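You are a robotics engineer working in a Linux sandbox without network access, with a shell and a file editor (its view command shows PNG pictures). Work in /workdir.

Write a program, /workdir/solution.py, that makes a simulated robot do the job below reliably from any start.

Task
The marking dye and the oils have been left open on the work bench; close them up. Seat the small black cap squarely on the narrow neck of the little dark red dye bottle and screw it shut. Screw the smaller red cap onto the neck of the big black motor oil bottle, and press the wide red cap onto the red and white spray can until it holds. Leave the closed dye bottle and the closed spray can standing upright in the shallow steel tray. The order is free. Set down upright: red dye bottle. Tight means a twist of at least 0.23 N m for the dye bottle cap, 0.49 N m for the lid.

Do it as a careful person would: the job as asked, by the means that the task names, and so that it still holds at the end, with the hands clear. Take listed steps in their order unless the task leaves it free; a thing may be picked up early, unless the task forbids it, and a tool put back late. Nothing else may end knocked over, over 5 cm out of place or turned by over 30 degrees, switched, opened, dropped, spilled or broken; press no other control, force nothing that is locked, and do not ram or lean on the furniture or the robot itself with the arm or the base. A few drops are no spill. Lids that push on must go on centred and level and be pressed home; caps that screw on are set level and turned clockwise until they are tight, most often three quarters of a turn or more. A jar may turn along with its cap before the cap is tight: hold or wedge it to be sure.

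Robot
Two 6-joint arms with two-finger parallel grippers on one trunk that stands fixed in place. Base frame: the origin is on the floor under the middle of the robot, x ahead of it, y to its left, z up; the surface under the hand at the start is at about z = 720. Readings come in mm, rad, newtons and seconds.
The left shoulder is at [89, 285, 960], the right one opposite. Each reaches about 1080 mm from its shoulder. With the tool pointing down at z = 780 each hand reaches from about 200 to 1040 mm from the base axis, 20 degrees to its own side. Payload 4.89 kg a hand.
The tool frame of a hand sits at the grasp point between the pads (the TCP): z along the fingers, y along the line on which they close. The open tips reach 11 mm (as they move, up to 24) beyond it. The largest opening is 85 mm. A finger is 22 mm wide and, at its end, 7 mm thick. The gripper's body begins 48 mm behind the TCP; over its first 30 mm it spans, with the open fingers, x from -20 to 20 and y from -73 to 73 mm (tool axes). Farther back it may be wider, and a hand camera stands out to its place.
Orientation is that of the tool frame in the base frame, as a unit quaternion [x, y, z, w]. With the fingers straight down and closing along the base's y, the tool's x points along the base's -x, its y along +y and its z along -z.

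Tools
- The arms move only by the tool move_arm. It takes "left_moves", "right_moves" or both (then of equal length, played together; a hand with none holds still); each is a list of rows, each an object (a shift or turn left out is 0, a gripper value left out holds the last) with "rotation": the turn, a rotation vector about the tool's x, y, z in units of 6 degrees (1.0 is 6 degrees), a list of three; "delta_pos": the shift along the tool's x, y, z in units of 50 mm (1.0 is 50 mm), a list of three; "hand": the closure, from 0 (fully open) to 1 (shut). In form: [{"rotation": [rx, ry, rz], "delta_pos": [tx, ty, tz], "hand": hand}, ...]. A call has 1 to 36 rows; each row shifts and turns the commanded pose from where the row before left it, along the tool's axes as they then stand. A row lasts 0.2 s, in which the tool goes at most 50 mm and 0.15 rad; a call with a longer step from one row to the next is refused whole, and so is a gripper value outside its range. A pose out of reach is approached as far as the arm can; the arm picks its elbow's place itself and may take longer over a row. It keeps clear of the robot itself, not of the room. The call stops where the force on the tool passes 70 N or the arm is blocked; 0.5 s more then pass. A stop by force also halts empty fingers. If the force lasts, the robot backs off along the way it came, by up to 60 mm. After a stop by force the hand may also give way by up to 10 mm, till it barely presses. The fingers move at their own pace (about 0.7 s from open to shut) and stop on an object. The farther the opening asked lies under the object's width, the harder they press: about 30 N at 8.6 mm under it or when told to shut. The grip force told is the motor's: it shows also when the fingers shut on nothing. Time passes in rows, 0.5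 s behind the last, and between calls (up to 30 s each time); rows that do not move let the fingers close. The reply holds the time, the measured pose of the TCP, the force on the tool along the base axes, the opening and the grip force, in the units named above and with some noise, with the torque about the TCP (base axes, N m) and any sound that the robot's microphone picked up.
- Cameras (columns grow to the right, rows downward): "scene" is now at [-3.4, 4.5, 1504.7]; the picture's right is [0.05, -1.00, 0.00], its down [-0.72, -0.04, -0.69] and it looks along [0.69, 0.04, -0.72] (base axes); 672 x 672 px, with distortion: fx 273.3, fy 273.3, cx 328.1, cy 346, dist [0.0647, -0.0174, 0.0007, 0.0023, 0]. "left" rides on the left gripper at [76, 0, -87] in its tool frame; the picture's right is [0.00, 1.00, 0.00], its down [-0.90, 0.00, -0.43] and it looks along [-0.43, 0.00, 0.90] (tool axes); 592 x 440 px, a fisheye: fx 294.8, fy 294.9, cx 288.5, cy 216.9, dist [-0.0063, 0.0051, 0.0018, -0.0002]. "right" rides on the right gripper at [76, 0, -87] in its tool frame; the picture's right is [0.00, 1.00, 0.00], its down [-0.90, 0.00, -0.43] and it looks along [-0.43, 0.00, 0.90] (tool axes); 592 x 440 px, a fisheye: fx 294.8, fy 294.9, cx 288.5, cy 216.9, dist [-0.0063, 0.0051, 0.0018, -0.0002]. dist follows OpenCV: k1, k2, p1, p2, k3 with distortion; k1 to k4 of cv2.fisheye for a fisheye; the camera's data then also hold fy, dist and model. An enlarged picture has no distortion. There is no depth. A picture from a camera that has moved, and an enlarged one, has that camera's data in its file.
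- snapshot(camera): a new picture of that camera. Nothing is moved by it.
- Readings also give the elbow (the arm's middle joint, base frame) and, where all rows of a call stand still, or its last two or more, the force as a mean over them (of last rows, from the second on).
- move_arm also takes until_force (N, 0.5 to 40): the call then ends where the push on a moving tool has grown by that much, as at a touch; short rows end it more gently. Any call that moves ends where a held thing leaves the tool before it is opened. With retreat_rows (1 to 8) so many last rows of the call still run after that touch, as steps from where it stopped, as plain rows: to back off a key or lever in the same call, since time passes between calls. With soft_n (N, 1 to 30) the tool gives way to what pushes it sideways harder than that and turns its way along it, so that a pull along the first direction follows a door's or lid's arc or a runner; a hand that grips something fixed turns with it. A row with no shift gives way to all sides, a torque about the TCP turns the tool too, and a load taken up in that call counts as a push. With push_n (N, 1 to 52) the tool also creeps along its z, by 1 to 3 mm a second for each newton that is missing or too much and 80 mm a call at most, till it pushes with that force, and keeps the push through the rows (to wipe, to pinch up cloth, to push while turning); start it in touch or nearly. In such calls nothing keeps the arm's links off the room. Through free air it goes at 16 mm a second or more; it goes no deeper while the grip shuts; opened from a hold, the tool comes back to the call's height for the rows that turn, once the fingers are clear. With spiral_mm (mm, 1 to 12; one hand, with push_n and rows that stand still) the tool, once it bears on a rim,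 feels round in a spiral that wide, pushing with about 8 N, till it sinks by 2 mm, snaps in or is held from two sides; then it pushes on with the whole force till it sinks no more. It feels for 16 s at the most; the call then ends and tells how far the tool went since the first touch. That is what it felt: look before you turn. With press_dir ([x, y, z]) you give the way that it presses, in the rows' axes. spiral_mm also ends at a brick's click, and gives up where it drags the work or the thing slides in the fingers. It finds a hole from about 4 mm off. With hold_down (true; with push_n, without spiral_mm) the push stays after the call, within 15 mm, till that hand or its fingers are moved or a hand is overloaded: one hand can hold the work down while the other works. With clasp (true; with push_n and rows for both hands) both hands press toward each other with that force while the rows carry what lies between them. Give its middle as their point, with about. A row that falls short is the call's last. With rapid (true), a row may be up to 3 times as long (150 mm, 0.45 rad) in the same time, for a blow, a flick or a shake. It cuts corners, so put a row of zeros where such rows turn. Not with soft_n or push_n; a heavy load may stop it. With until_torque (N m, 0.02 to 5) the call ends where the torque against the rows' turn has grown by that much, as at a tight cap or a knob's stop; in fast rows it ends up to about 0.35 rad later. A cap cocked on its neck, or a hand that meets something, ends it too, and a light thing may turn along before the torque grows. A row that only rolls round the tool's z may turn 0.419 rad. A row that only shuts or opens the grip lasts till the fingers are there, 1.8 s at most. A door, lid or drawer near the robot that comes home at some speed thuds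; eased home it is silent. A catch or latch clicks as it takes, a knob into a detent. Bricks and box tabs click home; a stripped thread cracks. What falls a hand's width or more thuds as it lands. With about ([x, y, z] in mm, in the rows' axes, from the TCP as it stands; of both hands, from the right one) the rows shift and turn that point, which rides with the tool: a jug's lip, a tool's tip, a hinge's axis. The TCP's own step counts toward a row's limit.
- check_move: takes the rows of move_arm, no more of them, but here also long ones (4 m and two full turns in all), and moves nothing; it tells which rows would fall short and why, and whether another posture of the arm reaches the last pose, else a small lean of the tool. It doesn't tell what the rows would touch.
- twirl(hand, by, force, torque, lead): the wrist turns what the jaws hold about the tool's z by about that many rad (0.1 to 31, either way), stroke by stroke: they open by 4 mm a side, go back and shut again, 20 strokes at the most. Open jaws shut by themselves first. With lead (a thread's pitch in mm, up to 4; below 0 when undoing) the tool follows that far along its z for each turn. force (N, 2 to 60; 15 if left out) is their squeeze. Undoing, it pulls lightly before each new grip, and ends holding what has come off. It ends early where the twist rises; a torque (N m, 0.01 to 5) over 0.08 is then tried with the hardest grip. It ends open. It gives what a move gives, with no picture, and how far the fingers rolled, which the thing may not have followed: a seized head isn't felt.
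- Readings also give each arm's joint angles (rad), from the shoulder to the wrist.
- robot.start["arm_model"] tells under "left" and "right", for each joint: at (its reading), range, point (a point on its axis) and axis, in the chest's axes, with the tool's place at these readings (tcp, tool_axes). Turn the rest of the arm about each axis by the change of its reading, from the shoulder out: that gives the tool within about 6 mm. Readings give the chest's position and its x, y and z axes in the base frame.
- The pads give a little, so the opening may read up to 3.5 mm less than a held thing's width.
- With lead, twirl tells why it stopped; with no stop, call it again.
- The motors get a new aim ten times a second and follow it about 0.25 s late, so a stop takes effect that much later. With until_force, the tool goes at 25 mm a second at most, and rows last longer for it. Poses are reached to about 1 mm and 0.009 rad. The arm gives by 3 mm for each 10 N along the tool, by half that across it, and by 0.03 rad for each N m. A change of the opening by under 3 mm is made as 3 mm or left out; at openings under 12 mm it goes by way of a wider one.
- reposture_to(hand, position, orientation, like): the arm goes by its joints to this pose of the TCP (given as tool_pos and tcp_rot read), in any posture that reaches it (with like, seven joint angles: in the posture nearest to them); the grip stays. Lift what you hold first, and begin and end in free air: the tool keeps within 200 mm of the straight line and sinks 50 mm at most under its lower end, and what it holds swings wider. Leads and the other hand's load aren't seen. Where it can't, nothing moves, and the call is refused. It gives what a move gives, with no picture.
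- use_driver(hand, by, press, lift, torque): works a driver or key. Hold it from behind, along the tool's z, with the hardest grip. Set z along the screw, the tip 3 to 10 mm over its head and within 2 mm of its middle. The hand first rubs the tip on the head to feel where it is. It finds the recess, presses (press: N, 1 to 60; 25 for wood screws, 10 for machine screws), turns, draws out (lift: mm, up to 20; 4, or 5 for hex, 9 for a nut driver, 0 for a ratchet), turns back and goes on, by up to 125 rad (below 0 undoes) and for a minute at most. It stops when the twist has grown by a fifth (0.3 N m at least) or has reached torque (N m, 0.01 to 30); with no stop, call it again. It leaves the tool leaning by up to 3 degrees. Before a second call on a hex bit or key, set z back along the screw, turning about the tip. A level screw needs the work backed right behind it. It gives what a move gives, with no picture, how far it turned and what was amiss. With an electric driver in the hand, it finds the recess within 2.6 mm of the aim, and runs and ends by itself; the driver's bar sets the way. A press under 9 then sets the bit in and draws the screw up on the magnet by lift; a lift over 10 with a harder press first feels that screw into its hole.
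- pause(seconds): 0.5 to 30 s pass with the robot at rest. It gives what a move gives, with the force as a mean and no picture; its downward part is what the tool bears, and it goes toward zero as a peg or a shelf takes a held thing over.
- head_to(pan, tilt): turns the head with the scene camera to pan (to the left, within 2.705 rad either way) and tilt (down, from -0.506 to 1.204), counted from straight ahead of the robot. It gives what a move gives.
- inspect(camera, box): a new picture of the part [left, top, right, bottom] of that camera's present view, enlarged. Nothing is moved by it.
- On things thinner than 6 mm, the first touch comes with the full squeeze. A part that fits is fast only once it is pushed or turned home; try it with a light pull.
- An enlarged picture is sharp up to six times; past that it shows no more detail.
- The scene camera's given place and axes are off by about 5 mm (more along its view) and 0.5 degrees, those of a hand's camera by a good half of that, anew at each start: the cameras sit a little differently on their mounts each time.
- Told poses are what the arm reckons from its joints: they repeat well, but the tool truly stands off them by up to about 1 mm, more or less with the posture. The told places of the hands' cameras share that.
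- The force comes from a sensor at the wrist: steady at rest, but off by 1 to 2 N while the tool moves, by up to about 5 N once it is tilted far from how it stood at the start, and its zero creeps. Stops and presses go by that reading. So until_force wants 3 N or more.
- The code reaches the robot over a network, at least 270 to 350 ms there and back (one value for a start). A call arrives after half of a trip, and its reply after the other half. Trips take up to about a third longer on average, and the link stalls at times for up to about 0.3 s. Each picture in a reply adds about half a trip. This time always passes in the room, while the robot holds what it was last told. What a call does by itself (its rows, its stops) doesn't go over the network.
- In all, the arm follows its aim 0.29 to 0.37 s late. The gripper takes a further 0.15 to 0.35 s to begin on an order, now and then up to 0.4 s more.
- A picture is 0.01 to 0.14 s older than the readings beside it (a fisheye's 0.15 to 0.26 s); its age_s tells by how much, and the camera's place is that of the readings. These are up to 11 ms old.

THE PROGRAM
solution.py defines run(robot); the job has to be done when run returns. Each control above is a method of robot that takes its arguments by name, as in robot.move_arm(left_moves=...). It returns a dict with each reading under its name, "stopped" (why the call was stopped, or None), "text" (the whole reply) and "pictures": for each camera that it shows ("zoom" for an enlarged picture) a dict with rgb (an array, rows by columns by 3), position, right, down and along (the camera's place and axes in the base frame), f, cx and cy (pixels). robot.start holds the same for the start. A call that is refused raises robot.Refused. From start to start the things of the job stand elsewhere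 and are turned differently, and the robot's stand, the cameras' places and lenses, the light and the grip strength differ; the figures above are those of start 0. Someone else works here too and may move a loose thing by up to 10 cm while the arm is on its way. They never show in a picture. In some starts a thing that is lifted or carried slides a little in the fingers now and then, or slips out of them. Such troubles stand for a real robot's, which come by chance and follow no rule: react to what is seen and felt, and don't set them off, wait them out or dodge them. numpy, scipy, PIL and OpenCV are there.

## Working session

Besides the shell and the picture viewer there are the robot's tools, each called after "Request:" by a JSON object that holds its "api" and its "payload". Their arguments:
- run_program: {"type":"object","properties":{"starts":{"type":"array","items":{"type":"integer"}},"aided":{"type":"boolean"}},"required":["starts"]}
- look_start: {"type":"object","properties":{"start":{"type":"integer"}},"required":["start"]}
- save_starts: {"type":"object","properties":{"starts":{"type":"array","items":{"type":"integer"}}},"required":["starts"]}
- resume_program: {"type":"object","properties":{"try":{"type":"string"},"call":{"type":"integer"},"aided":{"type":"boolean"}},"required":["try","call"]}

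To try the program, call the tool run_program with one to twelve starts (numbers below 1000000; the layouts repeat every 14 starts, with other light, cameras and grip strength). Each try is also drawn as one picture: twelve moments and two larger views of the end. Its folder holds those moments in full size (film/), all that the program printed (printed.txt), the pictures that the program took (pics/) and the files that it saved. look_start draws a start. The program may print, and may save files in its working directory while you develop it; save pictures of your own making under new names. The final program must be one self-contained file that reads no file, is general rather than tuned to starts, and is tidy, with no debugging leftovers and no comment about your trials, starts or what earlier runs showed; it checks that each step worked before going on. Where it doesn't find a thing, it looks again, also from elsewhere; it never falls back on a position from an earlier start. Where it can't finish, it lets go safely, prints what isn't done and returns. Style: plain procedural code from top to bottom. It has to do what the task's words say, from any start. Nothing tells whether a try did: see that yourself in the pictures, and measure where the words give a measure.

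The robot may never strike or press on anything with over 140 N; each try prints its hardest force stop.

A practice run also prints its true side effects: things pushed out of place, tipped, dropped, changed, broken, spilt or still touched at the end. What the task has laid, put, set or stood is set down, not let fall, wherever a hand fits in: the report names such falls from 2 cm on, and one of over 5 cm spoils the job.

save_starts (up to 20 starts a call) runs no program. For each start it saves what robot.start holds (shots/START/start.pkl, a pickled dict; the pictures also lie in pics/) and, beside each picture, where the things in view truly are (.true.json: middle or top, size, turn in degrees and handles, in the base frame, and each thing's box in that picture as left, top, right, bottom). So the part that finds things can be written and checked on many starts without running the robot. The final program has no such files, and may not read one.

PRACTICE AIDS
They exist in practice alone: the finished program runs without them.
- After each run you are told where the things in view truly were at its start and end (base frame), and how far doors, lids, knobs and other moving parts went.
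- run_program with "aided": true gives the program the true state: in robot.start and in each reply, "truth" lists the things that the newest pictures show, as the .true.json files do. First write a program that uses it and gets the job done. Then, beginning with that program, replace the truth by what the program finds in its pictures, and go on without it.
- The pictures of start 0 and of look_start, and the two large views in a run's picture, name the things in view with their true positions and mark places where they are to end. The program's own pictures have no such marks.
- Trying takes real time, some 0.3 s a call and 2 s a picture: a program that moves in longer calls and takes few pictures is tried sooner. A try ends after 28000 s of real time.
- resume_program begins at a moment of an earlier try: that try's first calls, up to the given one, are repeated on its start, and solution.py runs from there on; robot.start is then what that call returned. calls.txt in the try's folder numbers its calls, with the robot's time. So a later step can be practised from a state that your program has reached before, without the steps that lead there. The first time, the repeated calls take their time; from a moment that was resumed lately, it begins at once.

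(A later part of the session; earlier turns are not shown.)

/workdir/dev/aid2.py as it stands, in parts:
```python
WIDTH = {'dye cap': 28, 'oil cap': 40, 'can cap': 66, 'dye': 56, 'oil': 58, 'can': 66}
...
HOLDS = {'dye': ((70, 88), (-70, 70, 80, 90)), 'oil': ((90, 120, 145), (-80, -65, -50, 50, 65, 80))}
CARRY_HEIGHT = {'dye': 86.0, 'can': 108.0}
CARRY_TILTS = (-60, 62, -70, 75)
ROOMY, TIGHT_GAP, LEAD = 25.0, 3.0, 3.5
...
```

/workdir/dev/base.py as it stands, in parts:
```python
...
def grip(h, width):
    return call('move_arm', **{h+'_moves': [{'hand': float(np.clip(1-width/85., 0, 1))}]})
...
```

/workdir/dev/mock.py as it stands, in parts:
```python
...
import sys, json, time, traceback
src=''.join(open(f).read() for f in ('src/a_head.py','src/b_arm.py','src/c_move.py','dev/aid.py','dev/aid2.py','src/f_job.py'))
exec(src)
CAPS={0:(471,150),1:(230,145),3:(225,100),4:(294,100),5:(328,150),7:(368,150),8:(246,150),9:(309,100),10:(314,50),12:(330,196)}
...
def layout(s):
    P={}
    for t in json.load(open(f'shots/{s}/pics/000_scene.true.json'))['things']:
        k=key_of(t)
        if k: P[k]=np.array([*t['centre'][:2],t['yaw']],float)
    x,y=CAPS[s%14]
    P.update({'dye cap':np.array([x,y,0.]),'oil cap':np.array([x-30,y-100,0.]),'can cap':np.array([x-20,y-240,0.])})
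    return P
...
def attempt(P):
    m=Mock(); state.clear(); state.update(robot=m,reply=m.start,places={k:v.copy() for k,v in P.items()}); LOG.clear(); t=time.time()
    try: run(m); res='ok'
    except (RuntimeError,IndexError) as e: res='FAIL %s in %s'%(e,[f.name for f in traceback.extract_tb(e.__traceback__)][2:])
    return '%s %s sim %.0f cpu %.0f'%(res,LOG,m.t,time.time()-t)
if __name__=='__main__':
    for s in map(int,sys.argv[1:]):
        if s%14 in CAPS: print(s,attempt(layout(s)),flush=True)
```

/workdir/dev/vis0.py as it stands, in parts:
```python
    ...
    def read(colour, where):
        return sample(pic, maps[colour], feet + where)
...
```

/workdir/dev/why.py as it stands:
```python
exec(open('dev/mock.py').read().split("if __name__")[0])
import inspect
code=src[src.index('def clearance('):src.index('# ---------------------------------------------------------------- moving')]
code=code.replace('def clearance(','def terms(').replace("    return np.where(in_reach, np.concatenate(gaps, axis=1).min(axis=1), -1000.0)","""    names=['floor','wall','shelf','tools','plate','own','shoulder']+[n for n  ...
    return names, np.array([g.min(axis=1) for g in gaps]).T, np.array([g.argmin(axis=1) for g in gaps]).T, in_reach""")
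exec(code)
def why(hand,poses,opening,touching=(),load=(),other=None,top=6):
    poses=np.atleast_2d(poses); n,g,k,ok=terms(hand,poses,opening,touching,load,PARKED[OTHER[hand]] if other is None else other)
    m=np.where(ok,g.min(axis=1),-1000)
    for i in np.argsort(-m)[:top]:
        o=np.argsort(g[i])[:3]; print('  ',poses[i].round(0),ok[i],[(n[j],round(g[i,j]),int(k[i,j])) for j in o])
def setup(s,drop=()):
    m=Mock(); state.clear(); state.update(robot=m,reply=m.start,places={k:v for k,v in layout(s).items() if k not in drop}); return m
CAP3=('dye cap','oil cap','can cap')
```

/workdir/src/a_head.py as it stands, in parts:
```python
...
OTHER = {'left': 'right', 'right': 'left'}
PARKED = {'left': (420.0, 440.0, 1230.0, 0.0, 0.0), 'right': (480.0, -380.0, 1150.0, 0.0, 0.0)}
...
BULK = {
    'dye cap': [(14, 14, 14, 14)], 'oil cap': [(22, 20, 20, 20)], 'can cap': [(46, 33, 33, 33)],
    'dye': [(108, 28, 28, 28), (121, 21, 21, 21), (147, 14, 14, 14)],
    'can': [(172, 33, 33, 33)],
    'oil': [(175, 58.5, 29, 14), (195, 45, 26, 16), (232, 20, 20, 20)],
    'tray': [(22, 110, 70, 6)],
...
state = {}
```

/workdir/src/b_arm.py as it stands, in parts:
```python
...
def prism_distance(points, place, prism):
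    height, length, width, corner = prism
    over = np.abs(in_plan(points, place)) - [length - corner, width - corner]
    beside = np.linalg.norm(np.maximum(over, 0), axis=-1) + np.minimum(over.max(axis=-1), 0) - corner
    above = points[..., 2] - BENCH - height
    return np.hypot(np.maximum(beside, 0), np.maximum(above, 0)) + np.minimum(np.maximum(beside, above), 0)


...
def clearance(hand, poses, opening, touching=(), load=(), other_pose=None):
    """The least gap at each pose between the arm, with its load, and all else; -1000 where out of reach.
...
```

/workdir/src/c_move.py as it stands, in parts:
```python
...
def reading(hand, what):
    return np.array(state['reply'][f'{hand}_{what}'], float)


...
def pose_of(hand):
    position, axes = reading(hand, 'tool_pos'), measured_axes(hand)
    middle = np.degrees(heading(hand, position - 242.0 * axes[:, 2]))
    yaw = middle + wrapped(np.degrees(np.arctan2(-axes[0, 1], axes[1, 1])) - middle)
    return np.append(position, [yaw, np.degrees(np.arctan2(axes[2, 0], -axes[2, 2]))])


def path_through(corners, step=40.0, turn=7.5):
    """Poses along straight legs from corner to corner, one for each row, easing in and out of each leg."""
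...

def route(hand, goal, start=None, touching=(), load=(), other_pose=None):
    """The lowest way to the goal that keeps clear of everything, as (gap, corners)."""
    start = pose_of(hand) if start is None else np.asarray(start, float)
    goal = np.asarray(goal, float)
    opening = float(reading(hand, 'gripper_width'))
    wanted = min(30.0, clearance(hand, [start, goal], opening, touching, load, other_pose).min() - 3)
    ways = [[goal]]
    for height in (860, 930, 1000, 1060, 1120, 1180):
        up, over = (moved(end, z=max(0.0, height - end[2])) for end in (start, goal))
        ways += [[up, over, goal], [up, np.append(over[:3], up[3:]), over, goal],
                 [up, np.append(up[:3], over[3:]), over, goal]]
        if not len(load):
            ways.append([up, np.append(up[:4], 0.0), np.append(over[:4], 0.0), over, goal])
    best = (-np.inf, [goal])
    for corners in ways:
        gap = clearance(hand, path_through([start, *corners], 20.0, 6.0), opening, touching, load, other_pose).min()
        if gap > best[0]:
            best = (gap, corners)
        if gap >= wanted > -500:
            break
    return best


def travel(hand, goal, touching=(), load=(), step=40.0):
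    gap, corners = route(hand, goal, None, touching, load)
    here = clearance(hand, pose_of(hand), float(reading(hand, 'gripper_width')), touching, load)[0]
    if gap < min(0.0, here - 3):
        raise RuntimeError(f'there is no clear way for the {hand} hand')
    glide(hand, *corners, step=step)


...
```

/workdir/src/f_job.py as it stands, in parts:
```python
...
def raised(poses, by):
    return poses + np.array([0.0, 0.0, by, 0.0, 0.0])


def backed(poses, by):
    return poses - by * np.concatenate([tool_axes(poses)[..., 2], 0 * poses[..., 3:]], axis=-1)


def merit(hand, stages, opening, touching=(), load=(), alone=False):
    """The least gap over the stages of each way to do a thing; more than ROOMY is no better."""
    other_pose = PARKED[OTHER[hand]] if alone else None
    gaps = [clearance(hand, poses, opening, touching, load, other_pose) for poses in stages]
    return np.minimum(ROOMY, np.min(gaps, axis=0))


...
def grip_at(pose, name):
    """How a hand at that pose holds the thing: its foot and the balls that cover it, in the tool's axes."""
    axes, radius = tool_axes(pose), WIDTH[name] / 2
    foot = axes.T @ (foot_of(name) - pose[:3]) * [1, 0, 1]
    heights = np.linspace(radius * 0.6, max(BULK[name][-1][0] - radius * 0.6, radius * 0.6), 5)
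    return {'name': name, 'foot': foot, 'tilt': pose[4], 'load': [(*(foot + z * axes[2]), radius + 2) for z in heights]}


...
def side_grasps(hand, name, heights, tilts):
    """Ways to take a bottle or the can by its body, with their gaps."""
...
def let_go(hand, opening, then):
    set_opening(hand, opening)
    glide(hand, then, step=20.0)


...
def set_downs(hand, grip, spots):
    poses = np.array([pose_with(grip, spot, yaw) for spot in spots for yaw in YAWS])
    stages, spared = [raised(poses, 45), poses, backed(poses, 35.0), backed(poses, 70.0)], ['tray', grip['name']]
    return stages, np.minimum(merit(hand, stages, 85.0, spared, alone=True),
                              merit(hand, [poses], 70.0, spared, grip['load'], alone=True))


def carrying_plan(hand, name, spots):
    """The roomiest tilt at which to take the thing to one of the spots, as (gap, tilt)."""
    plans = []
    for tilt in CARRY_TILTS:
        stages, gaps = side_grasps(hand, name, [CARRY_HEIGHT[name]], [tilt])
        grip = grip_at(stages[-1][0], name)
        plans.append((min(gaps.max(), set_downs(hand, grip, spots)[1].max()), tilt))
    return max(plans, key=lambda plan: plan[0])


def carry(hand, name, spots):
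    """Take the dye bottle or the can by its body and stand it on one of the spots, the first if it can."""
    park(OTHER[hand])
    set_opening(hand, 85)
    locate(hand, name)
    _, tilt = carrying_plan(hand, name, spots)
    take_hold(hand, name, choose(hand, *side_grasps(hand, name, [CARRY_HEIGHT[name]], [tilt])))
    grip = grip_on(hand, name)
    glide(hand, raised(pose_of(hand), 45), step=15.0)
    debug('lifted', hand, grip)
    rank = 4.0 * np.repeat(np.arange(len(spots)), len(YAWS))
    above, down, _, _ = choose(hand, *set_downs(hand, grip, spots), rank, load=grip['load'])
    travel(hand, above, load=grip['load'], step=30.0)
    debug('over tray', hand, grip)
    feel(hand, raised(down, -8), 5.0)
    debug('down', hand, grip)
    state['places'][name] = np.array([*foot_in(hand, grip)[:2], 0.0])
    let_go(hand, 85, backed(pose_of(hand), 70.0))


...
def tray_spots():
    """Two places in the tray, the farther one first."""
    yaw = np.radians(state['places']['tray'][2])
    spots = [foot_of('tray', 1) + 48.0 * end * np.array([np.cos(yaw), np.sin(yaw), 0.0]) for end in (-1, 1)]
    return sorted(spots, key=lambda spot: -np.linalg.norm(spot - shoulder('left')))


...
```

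```bash
cd /workdir && echo '{"2":[266,150],"6":[250,150],"11":[380,150],"13":[335,148]}' > dev/caps.json; (python3 dev/mock.py 0 1 2 3 4 5 6 > /tmp/a.txt & python3 dev/mock.py 7 8 9 10 11 12 13 > /tmp/b.txt; wait); cat /tmp/a.txt /tmp/b.txt
```

```text
0 FAIL the left hand has no room in ['stand_in_tray', 'carry', 'choose'] ['r0', 'r0', 'l0', 'l-60', 'aside', 'r-60', '28 right/100', 'l62'] sim 258 cpu 18
1 ok ['r0', 'l7', 'l-0', 'l-60', '26 right/50', 'l62', '32 left/280'] sim 321 cpu 8
2 ok ['r0', 'r-0', 'l0', 'l62', '28 left/100', 'l-60', '32 right/280'] sim 299 cpu 9
3 FAIL the left hand has no room in ['stand_in_tray', 'carry', 'choose'] ['r0', 'r14', 'l0'] sim 112 cpu 4
4 ok ['r-7', 'l-0', 'l-0', 'aside', 'r-60', 'l-60', '28 left/100', 'l-60', '32 left/280'] sim 329 cpu 15
5 ok ['r0', 'l-0', 'l0', 'l-60', '26 left/50', 'l-60', '32 left/280'] sim 327 cpu 10
6 ok ['r0', 'l-0', 'l-0', 'l-60', '28 left/100', 'l-60', '32 right/280'] sim 294 cpu 8
7 ok ['r-14', 'r-0', 'l-0', 'l-60', '28 left/100', 'l-60', '32 left/280'] sim 293 cpu 9
8 ok ['r0', 'r0', 'l0', 'l-60', '28 right/100', 'l62', '32 right/280'] sim 313 cpu 9
9 ok ['r-0', 'r0', 'l0', 'l-60', '28 left/100', 'l62', '32 left/280'] sim 295 cpu 9
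10 ok ['r-0', 'r-14', 'l7', 'l62', '28 left/100', 'l-60', '32 left/280'] sim 293 cpu 10
11 ok ['r-0', 'r-7', 'l0', 'l-60', '28 left/100', 'l-60', '32 left/280'] sim 294 cpu 9
12 ok ['r0', 'l-0', 'l-14', 'l-60', '26 left/50', 'l-60', '32 left/280'] sim 307 cpu 9
13 ok ['r-0', 'l0', 'l-7', 'l-60', '26 right/50', 'l-60', '32 left/280'] sim 325 cpu 9
```

```bash
cd /workdir && cat > /tmp/w.py <<'E'
exec(open('dev/why.py').read())
choose0=choose
def choose(hand,stages,gaps,cost=0.0,touching=(),load=()):
    try: return choose0(hand,stages,gaps,cost,touching,load)
    except RuntimeError:
        print('fail at',pose_of(hand),'n ok',(gaps>3).sum(),gaps.max(), state['places'])
        for k in np.argsort(-gaps)[:3]:
            g,c=route(hand,stages[0][k],None,touching,load); print(stages[0][k],gaps[k],g,np.array(c))
            P=path_through([pose_of(hand),*c],20.,6.); cl=clearance(hand,P,85,touching,load); why(hand,P[cl.argmin()],85,touching,load)
        raise
for s in (0,3): print(attempt(layout(s)))
E
python3 /tmp/w.py
```

```text
fail at [462.09 101.07 854.29  10.    62.  ] n ok 0 -13.20124469526548 {'tray': array([956., 210., -88.]), 'oil': array([ 594.,  -20., -174.]), 'can': array([957.68, 162.03,   0.  ])}
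[ 948.52  255.86  855.29 -160.     62.  ] -13.20124469526548 -12.588815130771899 [[ 462.09  101.07  860.     10.     62.  ]
 [ 948.52  255.86  860.   -160.     62.  ]
 [ 948.52  255.86  855.29 -160.     62.  ]]
   [ 949.  256.  855. -160.   62.] True [('can', -13, 19), ('tools', -2, 72), ('tray', 11, 85)]
[ 948.97  254.88  855.29 -150.     62.  ] -21.549015525746107 -12.592655357650035 [[ 948.97  254.88  855.29 -150.     62.  ]]
   [ 949.  255.  855. -150.   62.] True [('can', -22, 17), ('tray', 11, 85), ('tools', 30, 69)]
[ 949.59  254.    855.29 -140.     62.  ] -29.599889323981476 -22.34884697422579 [[ 949.59  254.    855.29 -140.     62.  ]]
   [ 943.  252.  855. -138.   62.] True [('can', -28, 17), ('tray', 11, 85), ('own', 33, 24)]
FAIL the left hand has no room in ['stand_in_tray', 'carry', 'choose', 'choose'] ['r0', 'r0', 'l0', 'l-60', 'aside', 'r-60', '28 right/100', 'l62'] sim 258 cpu 16
fail at [ 245.8  -324.85  965.   -100.      0.  ] n ok 1 18.146448255013787 {'dye': array([293., 103.,  18.]), 'tray': array([797., 202., 112.]), 'oil': array([ 362., -115.,  -65.]), 'can': array([ 259., -250.,  -62.])}
[ 324.67 -261.58  866.5  -190.    -60.  ] 18.146448255013787 -6.476294981638873 [[ 245.8  -324.85  965.   -100.      0.  ]
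 [ 245.8  -324.85  965.   -100.      0.  ]
 [ 324.67 -261.58  866.5  -190.      0.  ]
 [ 324.67 -261.58  866.5  -190.    -60.  ]
 [ 324.67 -261.58  866.5  -190.    -60.  ]]
   [ 304. -278.  893. -166.    0.] True [('can', -6, 0), ('oil', 75, 18), ('oil', 75, 18)]
[ 325.68 -250.    866.5  -180.    -60.  ] 0.8317095727412855 0.8317095727412855 [[ 245.8  -324.85  965.   -100.      0.  ]
 [ 325.68 -250.    930.   -180.    -60.  ]
 [ 325.68 -250.    866.5  -180.    -60.  ]]
   [ 326. -250.  872. -180.  -60.] True [('oil', 1, 18), ('oil', 15, 18), ('can', 37, 0)]
[ 216.14 -198.92  866.5   -50.    -60.  ] -3.2296801493207603 -16.75871876866583 [[ 245.8  -324.85 1000.   -100.      0.  ]
 [ 216.14 -198.92 1000.    -50.    -60.  ]
 [ 216.14 -198.92  866.5   -50.    -60.  ]]
   [ 216. -199.  924.  -50.  -60.] True [('other', -17, 0), ('can', 47, 2), ('own', 76, 49)]
FAIL the left hand has no room in ['stand_in_tray', 'carry', 'choose', 'choose'] ['r0', 'r14', 'l0'] sim 112 cpu 4
```

```bash
cd /workdir && python3 - <<'E'
s=open('src/c_move.py').read()
a=s.index('def route('); b=s.index('def travel(')
s=s[:a]+'''def ways_between(start, goal, level):
    """Lists of corners to try: straight, over the top at rising heights, then by scattered points."""
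    yield [goal]
    for height in (860, 930, 1000, 1060, 1120, 1180):
        up, over = (raised(end, max(0.0, height - end[2])) for end in (start, goal))
        yield [up, over, goal]
        yield [up, np.append(over[:3], up[3:]), over, goal]
        yield [up, np.append(up[:3], over[3:]), over, goal]
        if not level:
            yield [up, np.append(up[:4], 0.0), np.append(over[:4], 0.0), over, goal]
    scatter = np.random.default_rng(0).normal(size=(120, 2, 5)) * [70, 70, 90, 25, 0 if level else 15]
    scatter[:, :, 2] = np.abs(scatter[:, :, 2])
    for first, second in scatter:
        yield [start + first, goal + second, goal]


def route(hand, goal, start=None, touching=(), load=(), other_pose=None):
    """A way to the goal that keeps clear of everything, as (gap, corners)."""
    def gaps(poses):
        return clearance(hand, poses, float(reading(hand, 'gripper_width')), touching, load, other_pose)
    start, goal = np.asarray(pose_of(hand) if start is None else start, float), np.asarray(goal, float)
    wanted, best = min(30.0, gaps([start, goal]).min() - 3), (-np.inf, [goal])
    for tried, corners in enumerate(ways_between(start, goal, len(load) > 0)):
        if gaps(corners).min() > best[0]:
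            gap = gaps(path_through([start, *corners], 20.0, 6.0)).min()
            best = max(best, (gap, corners), key=lambda way: way[0])
        if best[0] >= max(-500, min(wanted, 30 if tried < 25 else 12)):
            break
    return best


'''+s[b:]
open('src/c_move.py','w').write(s)
E
cat >> /tmp/w.py <<'E'
setup(0,CAP3); state['places']['can']=np.array([957.7,162,0]); state['places']['dye']=np.array([462,101,0.])
for tilt in CARRY_TILTS:
    st,g=side_grasps('left','dye',[86],[tilt]); grip=grip_at(st[-1][0],'dye'); s2,g2=set_downs('left',grip,tray_spots()); print(tilt,g.max(),g2.max())
    if tilt==-60: why('left',s2[1][53:],85,['tray','dye'],top=4)
E
python3 /tmp/w.py
```

```text
fail at [462.09 101.07 854.29  10.    62.  ] n ok 0 -13.20124469526548 {'tray': array([956., 210., -88.]), 'oil': array([ 594.,  -20., -174.]), 'can': array([957.68, 162.03,   0.  ])}
[ 948.52  255.86  855.29 -160.     62.  ] -13.20124469526548 -11.869717597253612 [[ 500.38  224.54  898.09   12.35   62.  ]
 [ 866.18  205.94  886.34 -126.11   62.  ]
 [ 948.52  255.86  855.29 -160.     62.  ]]
   [ 944.  253.  857. -158.   62.] True [('can', -14, 19), ('tools', 7, 72), ('tray', 13, 85)]
[ 948.97  254.88  855.29 -150.     62.  ] -21.549015525746107 -12.592655357650035 [[ 948.97  254.88  855.29 -150.     62.  ]]
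   [ 949.  255.  855. -150.   62.] True [('can', -22, 17), ('tray', 11, 85), ('tools', 30, 69)]
[ 949.59  254.    855.29 -140.     62.  ] -29.599889323981476 -22.34884697422579 [[ 949.59  254.    855.29 -140.     62.  ]]
   [ 943.  252.  855. -138.   62.] True [('can', -28, 17), ('tray', 11, 85), ('own', 33, 24)]
FAIL the left hand has no room in ['stand_in_tray', 'carry', 'choose', 'choose'] ['r0', 'r0', 'l0', 'l-60', 'aside', 'r-60', '28 right/100', 'l62'] sim 258 cpu 17
ok ['r0', 'r14', 'l0', 'l-60', '28 left/100', 'l-60', '32 left/280'] sim 294 cpu 8
-60 25.0 -13.53777052805394
   [949. 256. 810.  20. -60.] True [('can', -14, 16), ('tools', -3, 72), ('floor', 50, 18)]
   [948. 259. 810. -10. -60.] True [('tools', -19, 71), ('shelf', -19, 71), ('can', 13, 0)]
   [949. 260. 810. -20. -60.] True [('tools', -20, 71), ('shelf', -20, 71), ('can', 17, 0)]
   [949. 255. 810.  30. -60.] True [('can', -22, 18), ('tools', 28, 72), ('floor', 50, 18)]
62 25.0 -13.162891454319997
-70 -47.098397127786484 -43.098397127786484
75 25.0 -121.8579507387758
```

```bash
cd /workdir && python3 - <<'E'
s=open('src/f_job.py').read()
s=s.replace("merit(hand, stages, 85.0, spared, alone=True),\n                              merit(hand, [poses], 70.0, spared, grip['load'], alone=True))",
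 "merit(hand, stages, opening, spared, alone=True),\n                              merit(hand, [poses], opening, spared, grip['load'], alone=True))")
s=s.replace("    return stages, np.minimum(merit(hand, stages, opening","    opening = WIDTH[grip['name']] + 14\n    return stages, np.minimum(merit(hand, stages, opening")
s=s.replace("    let_go(hand, 85, backed(pose_of(hand), 70.0))","    let_go(hand, WIDTH[name] + 14, backed(pose_of(hand), 70.0))")
s=s.replace("+ 48.0 * end *","+ 58.0 * end *")
open('src/f_job.py','w').write(s)
s=open('dev/mock.py').read()
s=s.replace("""    for s in map(int,sys.argv[1:]):
        if s%14 in CAPS: print(s,attempt(layout(s)),flush=True)""","""    for s in (range(*map(int,sys.argv[1].split(':'))) if ':' in sys.argv[1] else map(int,sys.argv[1:])):
        P,note=shaken(s); print(s,note,attempt(P),flush=True)""")
s=s.replace("if __name__","""def shaken(s):
    P=layout(s%14)
    if s<14: return P,''
    rng=np.random.default_rng(s); n=rng.choice(['dye','can','dye cap','oil cap','can cap','dye','can','oil']); x0=P['oil cap'][0]
    for i in range(200):
        a=rng.uniform(0,6.28); q=P[n]+[*(rng.uniform(40,100)*np.array([np.cos(a),np.sin(a)])),0]
        r=BULK[n][0][1]
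        if q[0]<max(x0-20,200) or q[0]>max(P[k][0] for k in('dye','can','oil'))+30 or q[1]>330: continue
        if all(prism_distance(np.array([*q[:2],720.]),P[k],BULK[k][0])>r+25 for k in P if k!=n): P[n]=q; return P,'%s->%s'%(n,q[:2].round())
    return P,'same'
if __name__""")
open('dev/mock.py','w').write(s)
E
export OMP_NUM_THREADS=1 OPENBLAS_NUM_THREADS=1; (python3 dev/mock.py 0:56:2 > /tmp/a.txt & python3 dev/mock.py 1:56:2 > /tmp/b.txt; wait); cat /tmp/a.txt /tmp/b.txt | grep -c ok;  cat /tmp/a.txt /tmp/b.txt | grep -E "FAIL|aside"
```

```text
45
0  FAIL the left hand has no room in ['stand_in_tray', 'carry', 'choose'] ['r0', 'r0', 'l0', 'l-60', 'aside', 'r-60', '28 right/100', 'l-60'] sim 260 cpu 19
4  ok ['r-7', 'l-0', 'l-0', 'aside', 'r-60', 'l-60', '28 left/100', 'l-60', '32 left/280'] sim 329 cpu 15
10  FAIL the left hand has no room in ['stand_in_tray', 'carry', 'choose'] ['r-0', 'r-14', 'l7', 'l62', '28 left/100', 'l-60'] sim 226 cpu 13
14 can->[ 452. -314.] FAIL the left hand has no room in ['stand_in_tray', 'carry', 'choose'] ['r0', 'r0', 'l0', 'l-60', 'aside', 'r-60', '28 right/100', 'l-60'] sim 264 cpu 17
18 oil->[ 419. -104.] FAIL the left hand has no room in ['stand_in_tray', 'carry', 'choose'] ['r0', 'r0', 'l-0', 'l62'] sim 120 cpu 10
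24 oil cap->[ 267. -103.] FAIL the left hand has no room in ['stand_in_tray', 'carry', 'choose'] ['r0', 'r-14', 'l7', 'l62', '28 left/100', 'l-60'] sim 223 cpu 13
28 dye->[578. 248.] FAIL the left hand has no room in ['stand_in_tray', 'carry', 'choose'] ['r0', 'r0', 'l0', 'l-60', 'aside', 'r-60', '28 right/100', 'l-60'] sim 261 cpu 20
32 oil->[ 401. -110.] FAIL the left hand has no room in ['stand_in_tray', 'carry', 'choose'] ['r0', 'r0', 'l-0', 'l62'] sim 123 cpu 10
38 can->[ 415. -288.] FAIL the left hand has no room in ['stand_in_tray', 'carry', 'choose'] ['r0', 'r-14', 'l7', 'l62', '28 left/100', 'l-60'] sim 221 cpu 14
42 dye->[499. 262.] FAIL the left hand has no room in ['stand_in_tray', 'carry', 'choose'] ['r0', 'r0', 'l-0', 'l-60', '16 left/280', 'l-60'] sim 214 cpu 11
46 can cap->[ 285. -210.] ok ['r-0', 'l-0', 'l-0', 'aside', 'r-60', 'l-60', '28 left/100', 'l-60', '32 left/280'] sim 331 cpu 15
52 oil->[422. -41.] FAIL the left hand has no room in ['stand_in_tray', 'carry', 'choose'] ['r-0', 'r0', 'l0', 'l62', '28 left/100', 'l-60'] sim 219 cpu 14
39 oil->[462.  76.] ok ['r-0', 'l0', 'l-14', 'l-60', 'aside', 'l-60', '28 left/100', 'l-60', '32 left/280'] sim 340 cpu 15
45 oil->[ 389. -180.] ok ['r0', 'r14', 'l0', 'aside', 'r-60', 'l-60', '28 left/100', 'l-60', '32 left/280'] sim 341 cpu 17
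53 can->[ 376. -257.] FAIL the left hand has no room in ['stand_in_tray', 'carry', 'choose'] ['r-7', 'r-7', 'l0', 'l62'] sim 127 cpu 10
```

```bash
cd /workdir && cat > /tmp/w.py <<'E'
exec(open('dev/why.py').read())
choose0=choose
def choose(hand,stages,gaps,cost=0.0,touching=(),load=()):
    try: return choose0(hand,stages,gaps,cost,touching,load)
    except RuntimeError:
        print('fail at',pose_of(hand),'n ok',(gaps>3).sum(),gaps.max(), {k:v.round().tolist() for k,v in state['places'].items()})
        for k in np.argsort(-gaps)[:2]:
            g,c=route(hand,stages[0][k],None,touching,load); print(' ',stages[0][k],gaps[k].round(),g.round())
            if gaps[k]>3:
                P=path_through([pose_of(hand),*c],20.,6.); cl=clearance(hand,P,reading(hand,'gripper_width'),touching,load); why(hand,P[cl.argmin()],85,touching,load)
            else: why(hand,np.array([s[k] for s in stages]),70,['tray'],load)
        raise
for s in (0,10,18,53): print(attempt(shaken(s)[0]))
E
python3 /tmp/w.py
```

```text
fail at [453.93 105.7  854.5  -70.   -60.  ] n ok 0 0.9466549070564554 {'tray': [956.0, 210.0, -88.0], 'oil': [594.0, -20.0, -174.0], 'can': [958.0, 152.0, 0.0]}
  [948.73 264.93 855.5   30.   -60.  ] 1.0 5.0
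   [896. 235. 846.  30. -60.] True [('can', 19, 16), ('tools', 47, 72), ('own', 57, 49)]
   [922. 250. 828.  30. -60.] True [('can', 5, 16), ('tools', 33, 69), ('own', 59, 49)]
   [949. 265. 810.  30. -60.] True [('can', 1, 20), ('tools', 19, 72), ('floor', 50, 18)]
   [949. 265. 856.  30. -60.] True [('can', 1, 20), ('tools', 19, 72), ('own', 60, 49)]
  [948.28 265.89 855.5   20.   -60.  ] -13.0 -13.0
   [891. 245. 846.  20. -60.] True [('tools', 10, 72), ('can', 36, 0), ('own', 68, 49)]
   [920. 256. 828.  20. -60.] True [('tools', -3, 72), ('can', 19, 16), ('shelf', 62, 72)]
   [948. 266. 810.  20. -60.] True [('tools', -13, 72), ('can', 11, 16), ('floor', 50, 18)]
   [948. 266. 856.  20. -60.] True [('tools', -13, 72), ('can', 11, 16), ('shelf', 52, 72)]
FAIL the left hand has no room in ['stand_in_tray', 'carry', 'choose', 'choose'] ['r0', 'r0', 'l0', 'l-60', 'aside', 'r-60', '28 right/100', 'l-60'] sim 260 cpu 19
fail at [ 295.07  164.7   854.5  -110.    -60.  ] n ok 0 -1.1842139009441652 {'tray': [830.0, 156.0, -179.0], 'oil': [349.0, -44.0, 87.0], 'can': [772.0, 155.0, 0.0]}
  [885.92 151.32 855.5   70.   -60.  ] -1.0 11.0
   [865.  94. 846.  70. -60.] True [('own', 24, 45), ('can', 32, 17), ('plate', 96, 81)]
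   [876. 123. 828.  70. -60.] True [('can', 14, 17), ('own', 26, 45), ('plate', 96, 81)]
   [886. 151. 856.  70. -60.] True [('can', 8, 21), ('own', 28, 25), ('plate', 96, 81)]
   [886. 151. 810.  70. -60.] True [('can', -1, 71), ('own', 28, 25), ('floor', 50, 18)]
  [883.35 160.91 855.5  -40.   -60.  ] -27.0 -15.0
   [883. 161. 856. -40. -60.] True [('can', -13, 26), ('tools', 10, 71), ('shelf', 10, 71)]
   [837. 200. 846. -40. -60.] True [('can', -21, 16), ('tools', 6, 80), ('shelf', 54, 53)]
   [860. 180. 828. -40. -60.] True [('can', -25, 22), ('tools', 9, 53), ('shelf', 38, 71)]
   [883. 161. 810. -40. -60.] True [('can', -27, 26), ('tools', 10, 71), ('shelf', 10, 71)]
FAIL the left hand has no room in ['stand_in_tray', 'carry', 'choose', 'choose'] ['r-0', 'r-14', 'l7', 'l62', '28 left/100', 'l-60'] sim 226 cpu 13
fail at [ 415.81 -264.89  876.29   20.     62.  ] n ok 13 25.0 {'dye': [380.0, 252.0, 131.0], 'tray': [863.0, 234.0, 1.0], 'oil': [419.0, -104.0, 96.0]}
  [ 916.26  231.04  877.29 -140.     62.  ] 25.0 -45.0
   [416. -59. 957. -20.  62.] True [('oil', -45, 85), ('oil', -32, 85), ('oil', -7, 85)]
  [ 915.64  231.92  877.29 -150.     62.  ] 25.0 -1000.0
   [ 457. -223.  876.    6.   62.] False [('oil', 14, 3), ('oil', 28, 3), ('oil', 54, 3)]
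FAIL the left hand has no room in ['stand_in_tray', 'carry', 'choose', 'choose'] ['r0', 'r0', 'l-0', 'l62'] sim 120 cpu 12
fail at [ 381.6  -253.61  876.29   30.     62.  ] n ok 8 25.0 {'dye': [464.0, 227.0, -85.0], 'tray': [968.0, 115.0, 165.0], 'oil': [449.0, -20.0, -80.0]}
  [1018.22   97.87  877.29 -160.     62.  ] 25.0 -1000.0
   [ 468. -206.  876.    4.   62.] False [('oil', 60, 19), ('oil', 73, 19), ('plate', 96, 81)]
  [1017.94   98.92  877.29 -170.     62.  ] 25.0 -1000.0
   [ 468. -206.  876.    3.   62.] False [('oil', 61, 19), ('oil', 74, 19), ('plate', 96, 81)]
FAIL the left hand has no room in ['stand_in_tray', 'carry', 'choose', 'choose'] ['r-7', 'r-7', 'l0', 'l62'] sim 127 cpu 12
```

```bash
cd /workdir && python3 - <<'E'
s=open('src/f_job.py').read()
a=s.index('def carrying_plan('); b=s.index('def carry(')
s=s[:a]+'''def carrying_plan(hand, name, spots):
    """The roomiest way to take the thing to one of the spots, as (gap, height, tilt) of the grasp."""
    best, other_pose = (-np.inf, *CARRIES[name][0]), PARKED[OTHER[hand]]
    for rank, (height, tilt) in enumerate(CARRIES[name]):
        stages, gaps = side_grasps(hand, name, [height], [tilt])
        grip = grip_at(stages[-1][0], name)
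        downs, down_gaps = set_downs(hand, grip, spots)
        gap = min(gaps.max(), down_gaps.max()) - rank
        if gap > max(best[0], 0):
            start, goal = raised(stages[-1][gaps.argmax()], 45), downs[0][down_gaps.argmax()]
            gap = min(gap, route(hand, goal, start, [name], grip['load'], other_pose)[0] + 3)
        best = max(best, (gap, height, tilt))
    return best


'''+s[b:]
s=s.replace("    _, tilt = carrying_plan(hand, name, spots)","    _, height, tilt = carrying_plan(hand, name, spots)").replace("side_grasps(hand, name, [CARRY_HEIGHT[name]], [tilt])","side_grasps(hand, name, [height], [tilt])")
open('src/f_job.py','w').write(s)
s=open('dev/aid2.py').read()
s=s.replace("CARRY_HEIGHT = {'dye': 86.0, 'can': 108.0}\nCARRY_TILTS = (-60, 62, -70, 75)","CARRIES = {'dye': ((74, -45), (86, -60), (74, 45), (74, 62)), 'can': ((108, -60), (112, -70), (100, 62))}")
open('dev/aid2.py','w').write(s)
E
export OMP_NUM_THREADS=1 OPENBLAS_NUM_THREADS=1; (python3 dev/mock.py 0:56:2 > /tmp/a.txt & python3 dev/mock.py 1:56:2 > /tmp/b.txt; wait); cat /tmp/a.txt /tmp/b.txt | grep -c ok;  cat /tmp/a.txt /tmp/b.txt | grep -E "FAIL|aside"
```

```text
55
0  ok ['r0', 'r0', 'l0', 'l-70', 'aside', 'r-45', '28 right/100', 'l-45', '32 left/280'] sim 328 cpu 15
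4  ok ['r-7', 'l-0', 'l-0', 'aside', 'r-70', 'l-70', '28 left/100', 'l-60', '32 left/280'] sim 336 cpu 18
14 can->[ 452. -314.] ok ['r0', 'r0', 'l0', 'l-70', 'aside', 'r-45', '28 right/100', 'l-45', '32 left/280'] sim 335 cpu 19
28 dye->[578. 248.] ok ['r0', 'r0', 'l0', 'l-70', 'aside', 'r-45', '28 right/100', 'l-45', '32 left/280'] sim 326 cpu 18
46 can cap->[ 285. -210.] ok ['r-0', 'l-0', 'l-0', 'aside', 'r-70', 'l-70', '28 left/100', 'l-60', '32 left/280'] sim 338 cpu 16
39 oil->[462.  76.] FAIL the left hand has no room in ['stand_in_tray', 'carry', 'choose'] ['r-0', 'l0', 'l-14', 'l-70', 'aside', 'l-45', '28 left/100', 'l-45'] sim 262 cpu 19
45 oil->[ 389. -180.] ok ['r0', 'r14', 'l0', 'aside', 'r62', 'l-70', '28 left/100', 'l-60', '32 left/280'] sim 329 cpu 16
```

```bash
cd /workdir
cat > dev/log.py <<'E'
import builtins
_log = open('log.txt', 'w')
def print(*a, **k): builtins.print(*a, **k, file=_log, flush=True)
E
cat src/a_head.py src/b_arm.py src/c_move.py dev/log.py dev/aid.py dev/aid2.py src/f_job.py > solution.py
```

```text
(no output)
```

Request:
{"api": "run_program", "payload": {"starts": [14,15,17,18,24], "aided": true}}

```text
start 14: the program crashed; ended at 355 s after 159 calls; force stops 0; side effects: red flask is still touched; picture: runs/019_start14/film.png
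truly, at the start (base frame, mm): marking dye bottle middle [514.0, 305.0, 789.0], turned 32.0 degrees; steel parts tray middle [956.0, 210.0, 731.0], turned -88.0 degrees; motor oil bottle middle [594.0, -20.0, 831.0], turned -174.0 degrees; penetrating oil can middle [402.0, -253.0, 801.0], turned 98.0 degrees; bench scale tare button middle [665.0, 185.0, 739.0], slid to -0.0 (shut 0.0, open 2.0); bench scale middle [751.0, 240.0, 729.0], turned -90.0 degrees; worn dressing stone middle [965.0, 575.0, 1059.0], turned -65.0 degrees; lid middle [451.0, -90.0, 743.0], turned -90.0 degrees; dye bottle cap middle [471.0, 150.0, 727.0], turned -90.0 degrees; long tee wrench middle [953.0, 504.0, 790.0], turned -104.0 degrees; worn dressing stone middle [980.0, 650.0, 1055.0], turned -100.0 degrees
truly, at the end (base frame, mm): marking dye bottle middle [456.0, 100.0, 834.0], turned 32.0 degrees; steel parts tray middle [956.0, 210.0, 731.0], turned -88.0 degrees; motor oil bottle middle [594.0, -20.0, 831.0], turned -174.0 degrees; penetrating oil can middle [959.0, 152.0, 805.0], turned -172.0 degrees; dye bottle cap middle [456.0, 100.0, 900.0], turned 11.0 degrees; lid middle [594.0, -20.0, 938.0], turned -90.0 degrees; bench scale tare button middle [665.0, 185.0, 739.0], slid to -0.0 (shut 0.0, open 2.0); bench scale middle [751.0, 240.0, 729.0], turned -90.0 degrees; wire brush middle [776.0, 65.0, 740.0], turned 0.0 degrees; pliers middle [793.0, -23.0, 728.0], turned 5.0 degrees
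truly, parts that move: bench scale tare button slides from 0 (shut) to 2 (open) mm: -0 at the start, -0 to -0 on the way, -0 at the end
Traceback (most recent call last):
  File "solution.py", line 736, in run
    step(name)
    ~~~~^^^^^^
  File "solution.py", line 727, in stand_in_tray
    carry('left', name, tray_spots())
    ~~~~~^^^^^^^^^^^^^^^^^^^^^^^^^^^^
  File "solution.py", line 689, in carry
    above, down, _, _ = choose(hand, *set_downs(hand, grip, spots), rank, load=grip['load'])
                        ~~~~~~^^^^^^^^^^^^^^^^^^^^^^^^^^^^^^^^^^^^^^^^^^^^^^^^^^^^^^^^^^^^^^
  File "solution.py", line 407, in choose
    raise RuntimeError(f'the {hand} hand has no room')
RuntimeError: the left hand has no room

start 15: the program crashed; ended at 356 s after 162 calls; force stops 0; side effects: red flask is still touched; picture: runs/019_start15/film.png
truly, at the start (base frame, mm): marking dye bottle middle [332.0, 238.0, 789.0], turned 5.0 degrees; steel parts tray middle [715.0, 205.0, 731.0], turned -88.0 degrees; motor oil bottle middle [341.0, 72.0, 831.0], turned 103.0 degrees; penetrating oil can middle [358.0, -118.0, 801.0], turned -31.0 degrees; worn dressing stone middle [765.0, 525.0, 1059.0], turned -65.0 degrees; worn dressing stone middle [780.0, 600.0, 1055.0], turned -100.0 degrees; worn dressing stone middle [865.0, 555.0, 1057.0], turned -55.0 degrees; grease tin lid middle [765.0, 612.0, 926.0], turned -90.0 degrees; pliers middle [552.0, -28.0, 728.0], turned 5.0 degrees
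truly, at the end (base frame, mm): marking dye bottle middle [343.0, 231.0, 1113.0], turned 132.0 degrees; steel parts tray middle [715.0, 205.0, 731.0], turned -88.0 degrees; motor oil bottle middle [341.0, 72.0, 831.0], turned 103.0 degrees; penetrating oil can middle [717.0, 146.0, 805.0], turned 59.0 degrees; dye bottle cap middle [343.0, 232.0, 1179.0], turned 134.0 degrees; lid middle [341.0, 72.0, 938.0], turned -90.0 degrees; bench scale tare button middle [424.0, 180.0, 739.0], slid to -0.0 (shut 0.0, open 2.0); steel tee bracket middle [515.0, -330.0, 757.0], turned -86.0 degrees; bench scale middle [510.0, 235.0, 729.0], turned -90.0 degrees; earth magnet middle [648.0, -476.0, 755.0], turned -115.0 degrees; steel base plate middle [645.0, -335.0, 736.0], turned -93.0 degrees
truly, parts that move: bench scale tare button slides from 0 (shut) to 2 (open) mm: -0 at the start, -0 to -0 on the way, -0 at the end
Traceback (most recent call last):
  File "solution.py", line 736, in run
    step(name)
    ~~~~^^^^^^
  File "solution.py", line 727, in stand_in_tray
    carry('left', name, tray_spots())
    ~~~~~^^^^^^^^^^^^^^^^^^^^^^^^^^^^
  File "solution.py", line 690, in carry
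    travel(hand, above, load=grip['load'], step=30.0)
    ~~~~~~^^^^^^^^^^^^^^^^^^^^^^^^^^^^^^^^^^^^^^^^^^^
  File "solution.py", line 285, in travel
    glide(hand, *corners, step=step)
    ~~~~~^^^^^^^^^^^^^^^^^^^^^^^^^^^
  File "solution.py", line 234, in glide
    stopped = play(hand, rows_along(hand, path_through([pose_of(hand), *corners], step, turn)))
  File "solution.py", line 226, in play
    raise RuntimeError(f'the {hand} hand could not get where it was sent')
RuntimeError: the left hand could not get where it was sent

start 17: the program crashed; ended at 311 s after 140 calls; force stops 0; side effects: red flask is still touched; picture: runs/019_start17/film.png
truly, at the start (base frame, mm): marking dye bottle middle [293.0, 103.0, 789.0], turned 18.0 degrees; steel parts tray middle [797.0, 202.0, 731.0], turned 112.0 degrees; motor oil bottle middle [362.0, -115.0, 831.0], turned -65.0 degrees; penetrating oil can middle [259.0, -250.0, 801.0], turned -62.0 degrees; bench scale middle [505.0, 190.0, 729.0], turned -90.0 degrees; wire brush middle [530.0, 15.0, 740.0], turned 0.0 degrees; bench scale tare button middle [419.0, 135.0, 739.0], slid to -0.0 (shut 0.0, open 2.0); earth magnet middle [698.0, -476.0, 755.0], turned -115.0 degrees; steel base plate middle [695.0, -335.0, 736.0], turned -93.0 degrees; steel tee bracket middle [565.0, -330.0, 757.0], turned -86.0 degrees; drive wheel middle [700.0, -715.0, 850.0], turned to 0.0 degrees (shut 0.0, open 360.0); angle iron offcut middle [825.0, -400.0, 735.0], turned -96.0 degrees; pliers middle [547.0, -73.0, 728.0], turned 5.0 degrees; steel pipe foot middle [690.0, -200.0, 759.0], turned -90.0 degrees
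truly, at the end (base frame, mm): marking dye bottle middle [296.0, 102.0, 789.0], turned 26.0 degrees; steel parts tray middle [797.0, 202.0, 731.0], turned 112.0 degrees; motor oil bottle middle [362.0, -114.0, 831.0], turned -65.0 degrees; penetrating oil can middle [819.0, 149.0, 805.0], turned 89.0 degrees; dye bottle cap middle [296.0, 102.0, 856.0], turned 16.0 degrees; bench scale tare button middle [419.0, 135.0, 739.0], slid to -0.0 (shut 0.0, open 2.0); lid middle [362.0, -114.0, 938.0], turned -90.0 degrees; bench scale middle [505.0, 190.0, 729.0], turned -90.0 degrees; wire brush middle [530.0, 15.0, 740.0], turned 0.0 degrees; pliers middle [547.0, -73.0, 728.0], turned 5.0 degrees; steel tee bracket middle [565.0, -330.0, 757.0], turned -86.0 degrees
truly, parts that move: bench scale tare button slides from 0 (shut) to 2 (open) mm: -0 at the start, -0 to -0 on the way, -0 at the end; drive wheel turns from 0 (shut) to 360 (open) degrees: 0 at the start, 0 to 0 on the way, 0 at the end
Traceback (most recent call last):
  File "solution.py", line 736, in run
    step(name)
    ~~~~^^^^^^
  File "solution.py", line 727, in stand_in_tray
    carry('left', name, tray_spots())
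    ~~~~~^^^^^^^^^^^^^^^^^^^^^^^^^^^^
  File "solution.py", line 686, in carry
    glide(hand, raised(pose_of(hand), 45), step=15.0)
    ~~~~~^^^^^^^^^^^^^^^^^^^^^^^^^^^^^^^^^^^^^^^^^^^^
  File "solution.py", line 236, in glide
    raise RuntimeError(f'the {hand} hand was stopped: {stopped}')
RuntimeError: the left hand was stopped: stopped in row 5 (left hand): the held thing left the tool; the commanded pose is now the measured one

start 18: the program ran to its end; ended at 484 s after 203 calls; force stops 0; side effects: none; picture: runs/019_start18/film.png
truly, at the start (base frame, mm): marking dye bottle middle [380.0, 252.0, 789.0], turned 131.0 degrees; steel parts tray middle [863.0, 234.0, 731.0], turned 1.0 degrees; motor oil bottle middle [377.0, -145.0, 831.0], turned 96.0 degrees; penetrating oil can middle [410.0, -267.0, 801.0], turned 86.0 degrees; steel tee bracket middle [615.0, -330.0, 757.0], turned -86.0 degrees; worn dressing stone middle [865.0, 525.0, 1059.0], turned -65.0 degrees; steel pipe foot middle [740.0, -200.0, 759.0], turned -90.0 degrees; steel base plate middle [745.0, -335.0, 736.0], turned -93.0 degrees; bench scale middle [574.0, 190.0, 729.0], turned -90.0 degrees; pliers middle [616.0, -73.0, 728.0], turned 5.0 degrees
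truly, at the end (base frame, mm): marking dye bottle middle [806.0, 231.0, 793.0], turned 90.0 degrees; steel parts tray middle [863.0, 234.0, 731.0], turned 1.0 degrees; motor oil bottle middle [376.0, -144.0, 831.0], turned 96.0 degrees; penetrating oil can middle [922.0, 235.0, 805.0], turned -13.0 degrees; lid middle [376.0, -144.0, 936.0], turned 5.0 degrees; steel tee bracket middle [615.0, -330.0, 757.0], turned -86.0 degrees
truly, parts that move: bench scale tare button slides from 0 (shut) to 2 (open) mm: -0 at the start, -0 to -0 on the way, -0 at the end

start 24: the program crashed; ended at 103 s after 53 calls; force stops 0; side effects: lubricant/cap is still touched; picture: runs/019_start24/film.png
truly, at the start (base frame, mm): marking dye bottle middle [293.0, 159.0, 789.0], turned -167.0 degrees; steel parts tray middle [830.0, 156.0, 731.0], turned -179.0 degrees; motor oil bottle middle [349.0, -44.0, 831.0], turned 87.0 degrees; penetrating oil can middle [415.0, -371.0, 801.0], turned 88.0 degrees; steel tee bracket middle [565.0, -380.0, 757.0], turned -86.0 degrees; steel base plate middle [695.0, -385.0, 736.0], turned -93.0 degrees; steel pipe foot middle [690.0, -250.0, 759.0], turned -90.0 degrees; earth magnet middle [698.0, -526.0, 755.0], turned -115.0 degrees; bench scale tare button middle [508.0, 85.0, 739.0], slid to -0.0 (shut 0.0, open 2.0); bench scale middle [594.0, 140.0, 729.0], turned -90.0 degrees; steel lug middle [810.0, -280.0, 735.0], turned -75.0 degrees; pliers middle [636.0, -123.0, 728.0], turned 5.0 degrees; wire brush middle [619.0, -35.0, 740.0], turned 0.0 degrees; angle iron offcut middle [825.0, -450.0, 735.0], turned -96.0 degrees
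truly, at the end (base frame, mm): marking dye bottle middle [293.0, 159.0, 789.0], turned -167.0 degrees; steel parts tray middle [830.0, 156.0, 731.0], turned -179.0 degrees; motor oil bottle middle [349.0, -44.0, 831.0], turned 87.0 degrees; penetrating oil can middle [415.0, -371.0, 801.0], turned 88.0 degrees; lid middle [415.0, -371.0, 951.0], turned -91.0 degrees; steel tee bracket middle [565.0, -380.0, 757.0], turned -86.0 degrees; steel base plate middle [695.0, -385.0, 736.0], turned -93.0 degrees; steel pipe foot middle [690.0, -250.0, 759.0], turned -90.0 degrees; earth magnet middle [698.0, -526.0, 755.0], turned -115.0 degrees; pliers middle [636.0, -123.0, 728.0], turned 5.0 degrees; lid middle [284.0, -50.0, 731.0], turned -90.0 degrees; worn dressing stone middle [815.0, 475.0, 1059.0], turned -65.0 degrees
truly, parts that move: bench scale tare button slides from 0 (shut) to 2 (open) mm: -0 at the start, -0 to -0 on the way, -0 at the end
Traceback (most recent call last):
  File "solution.py", line 736, in run
    step(name)
    ~~~~^^^^^^
  File "solution.py", line 541, in put_cap_on
    above = seat_cap(hand, grip, vessel)
  File "solution.py", line 512, in seat_cap
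    raise RuntimeError(f'the cap would not go on the {vessel}')
RuntimeError: the cap would not go on the can
```

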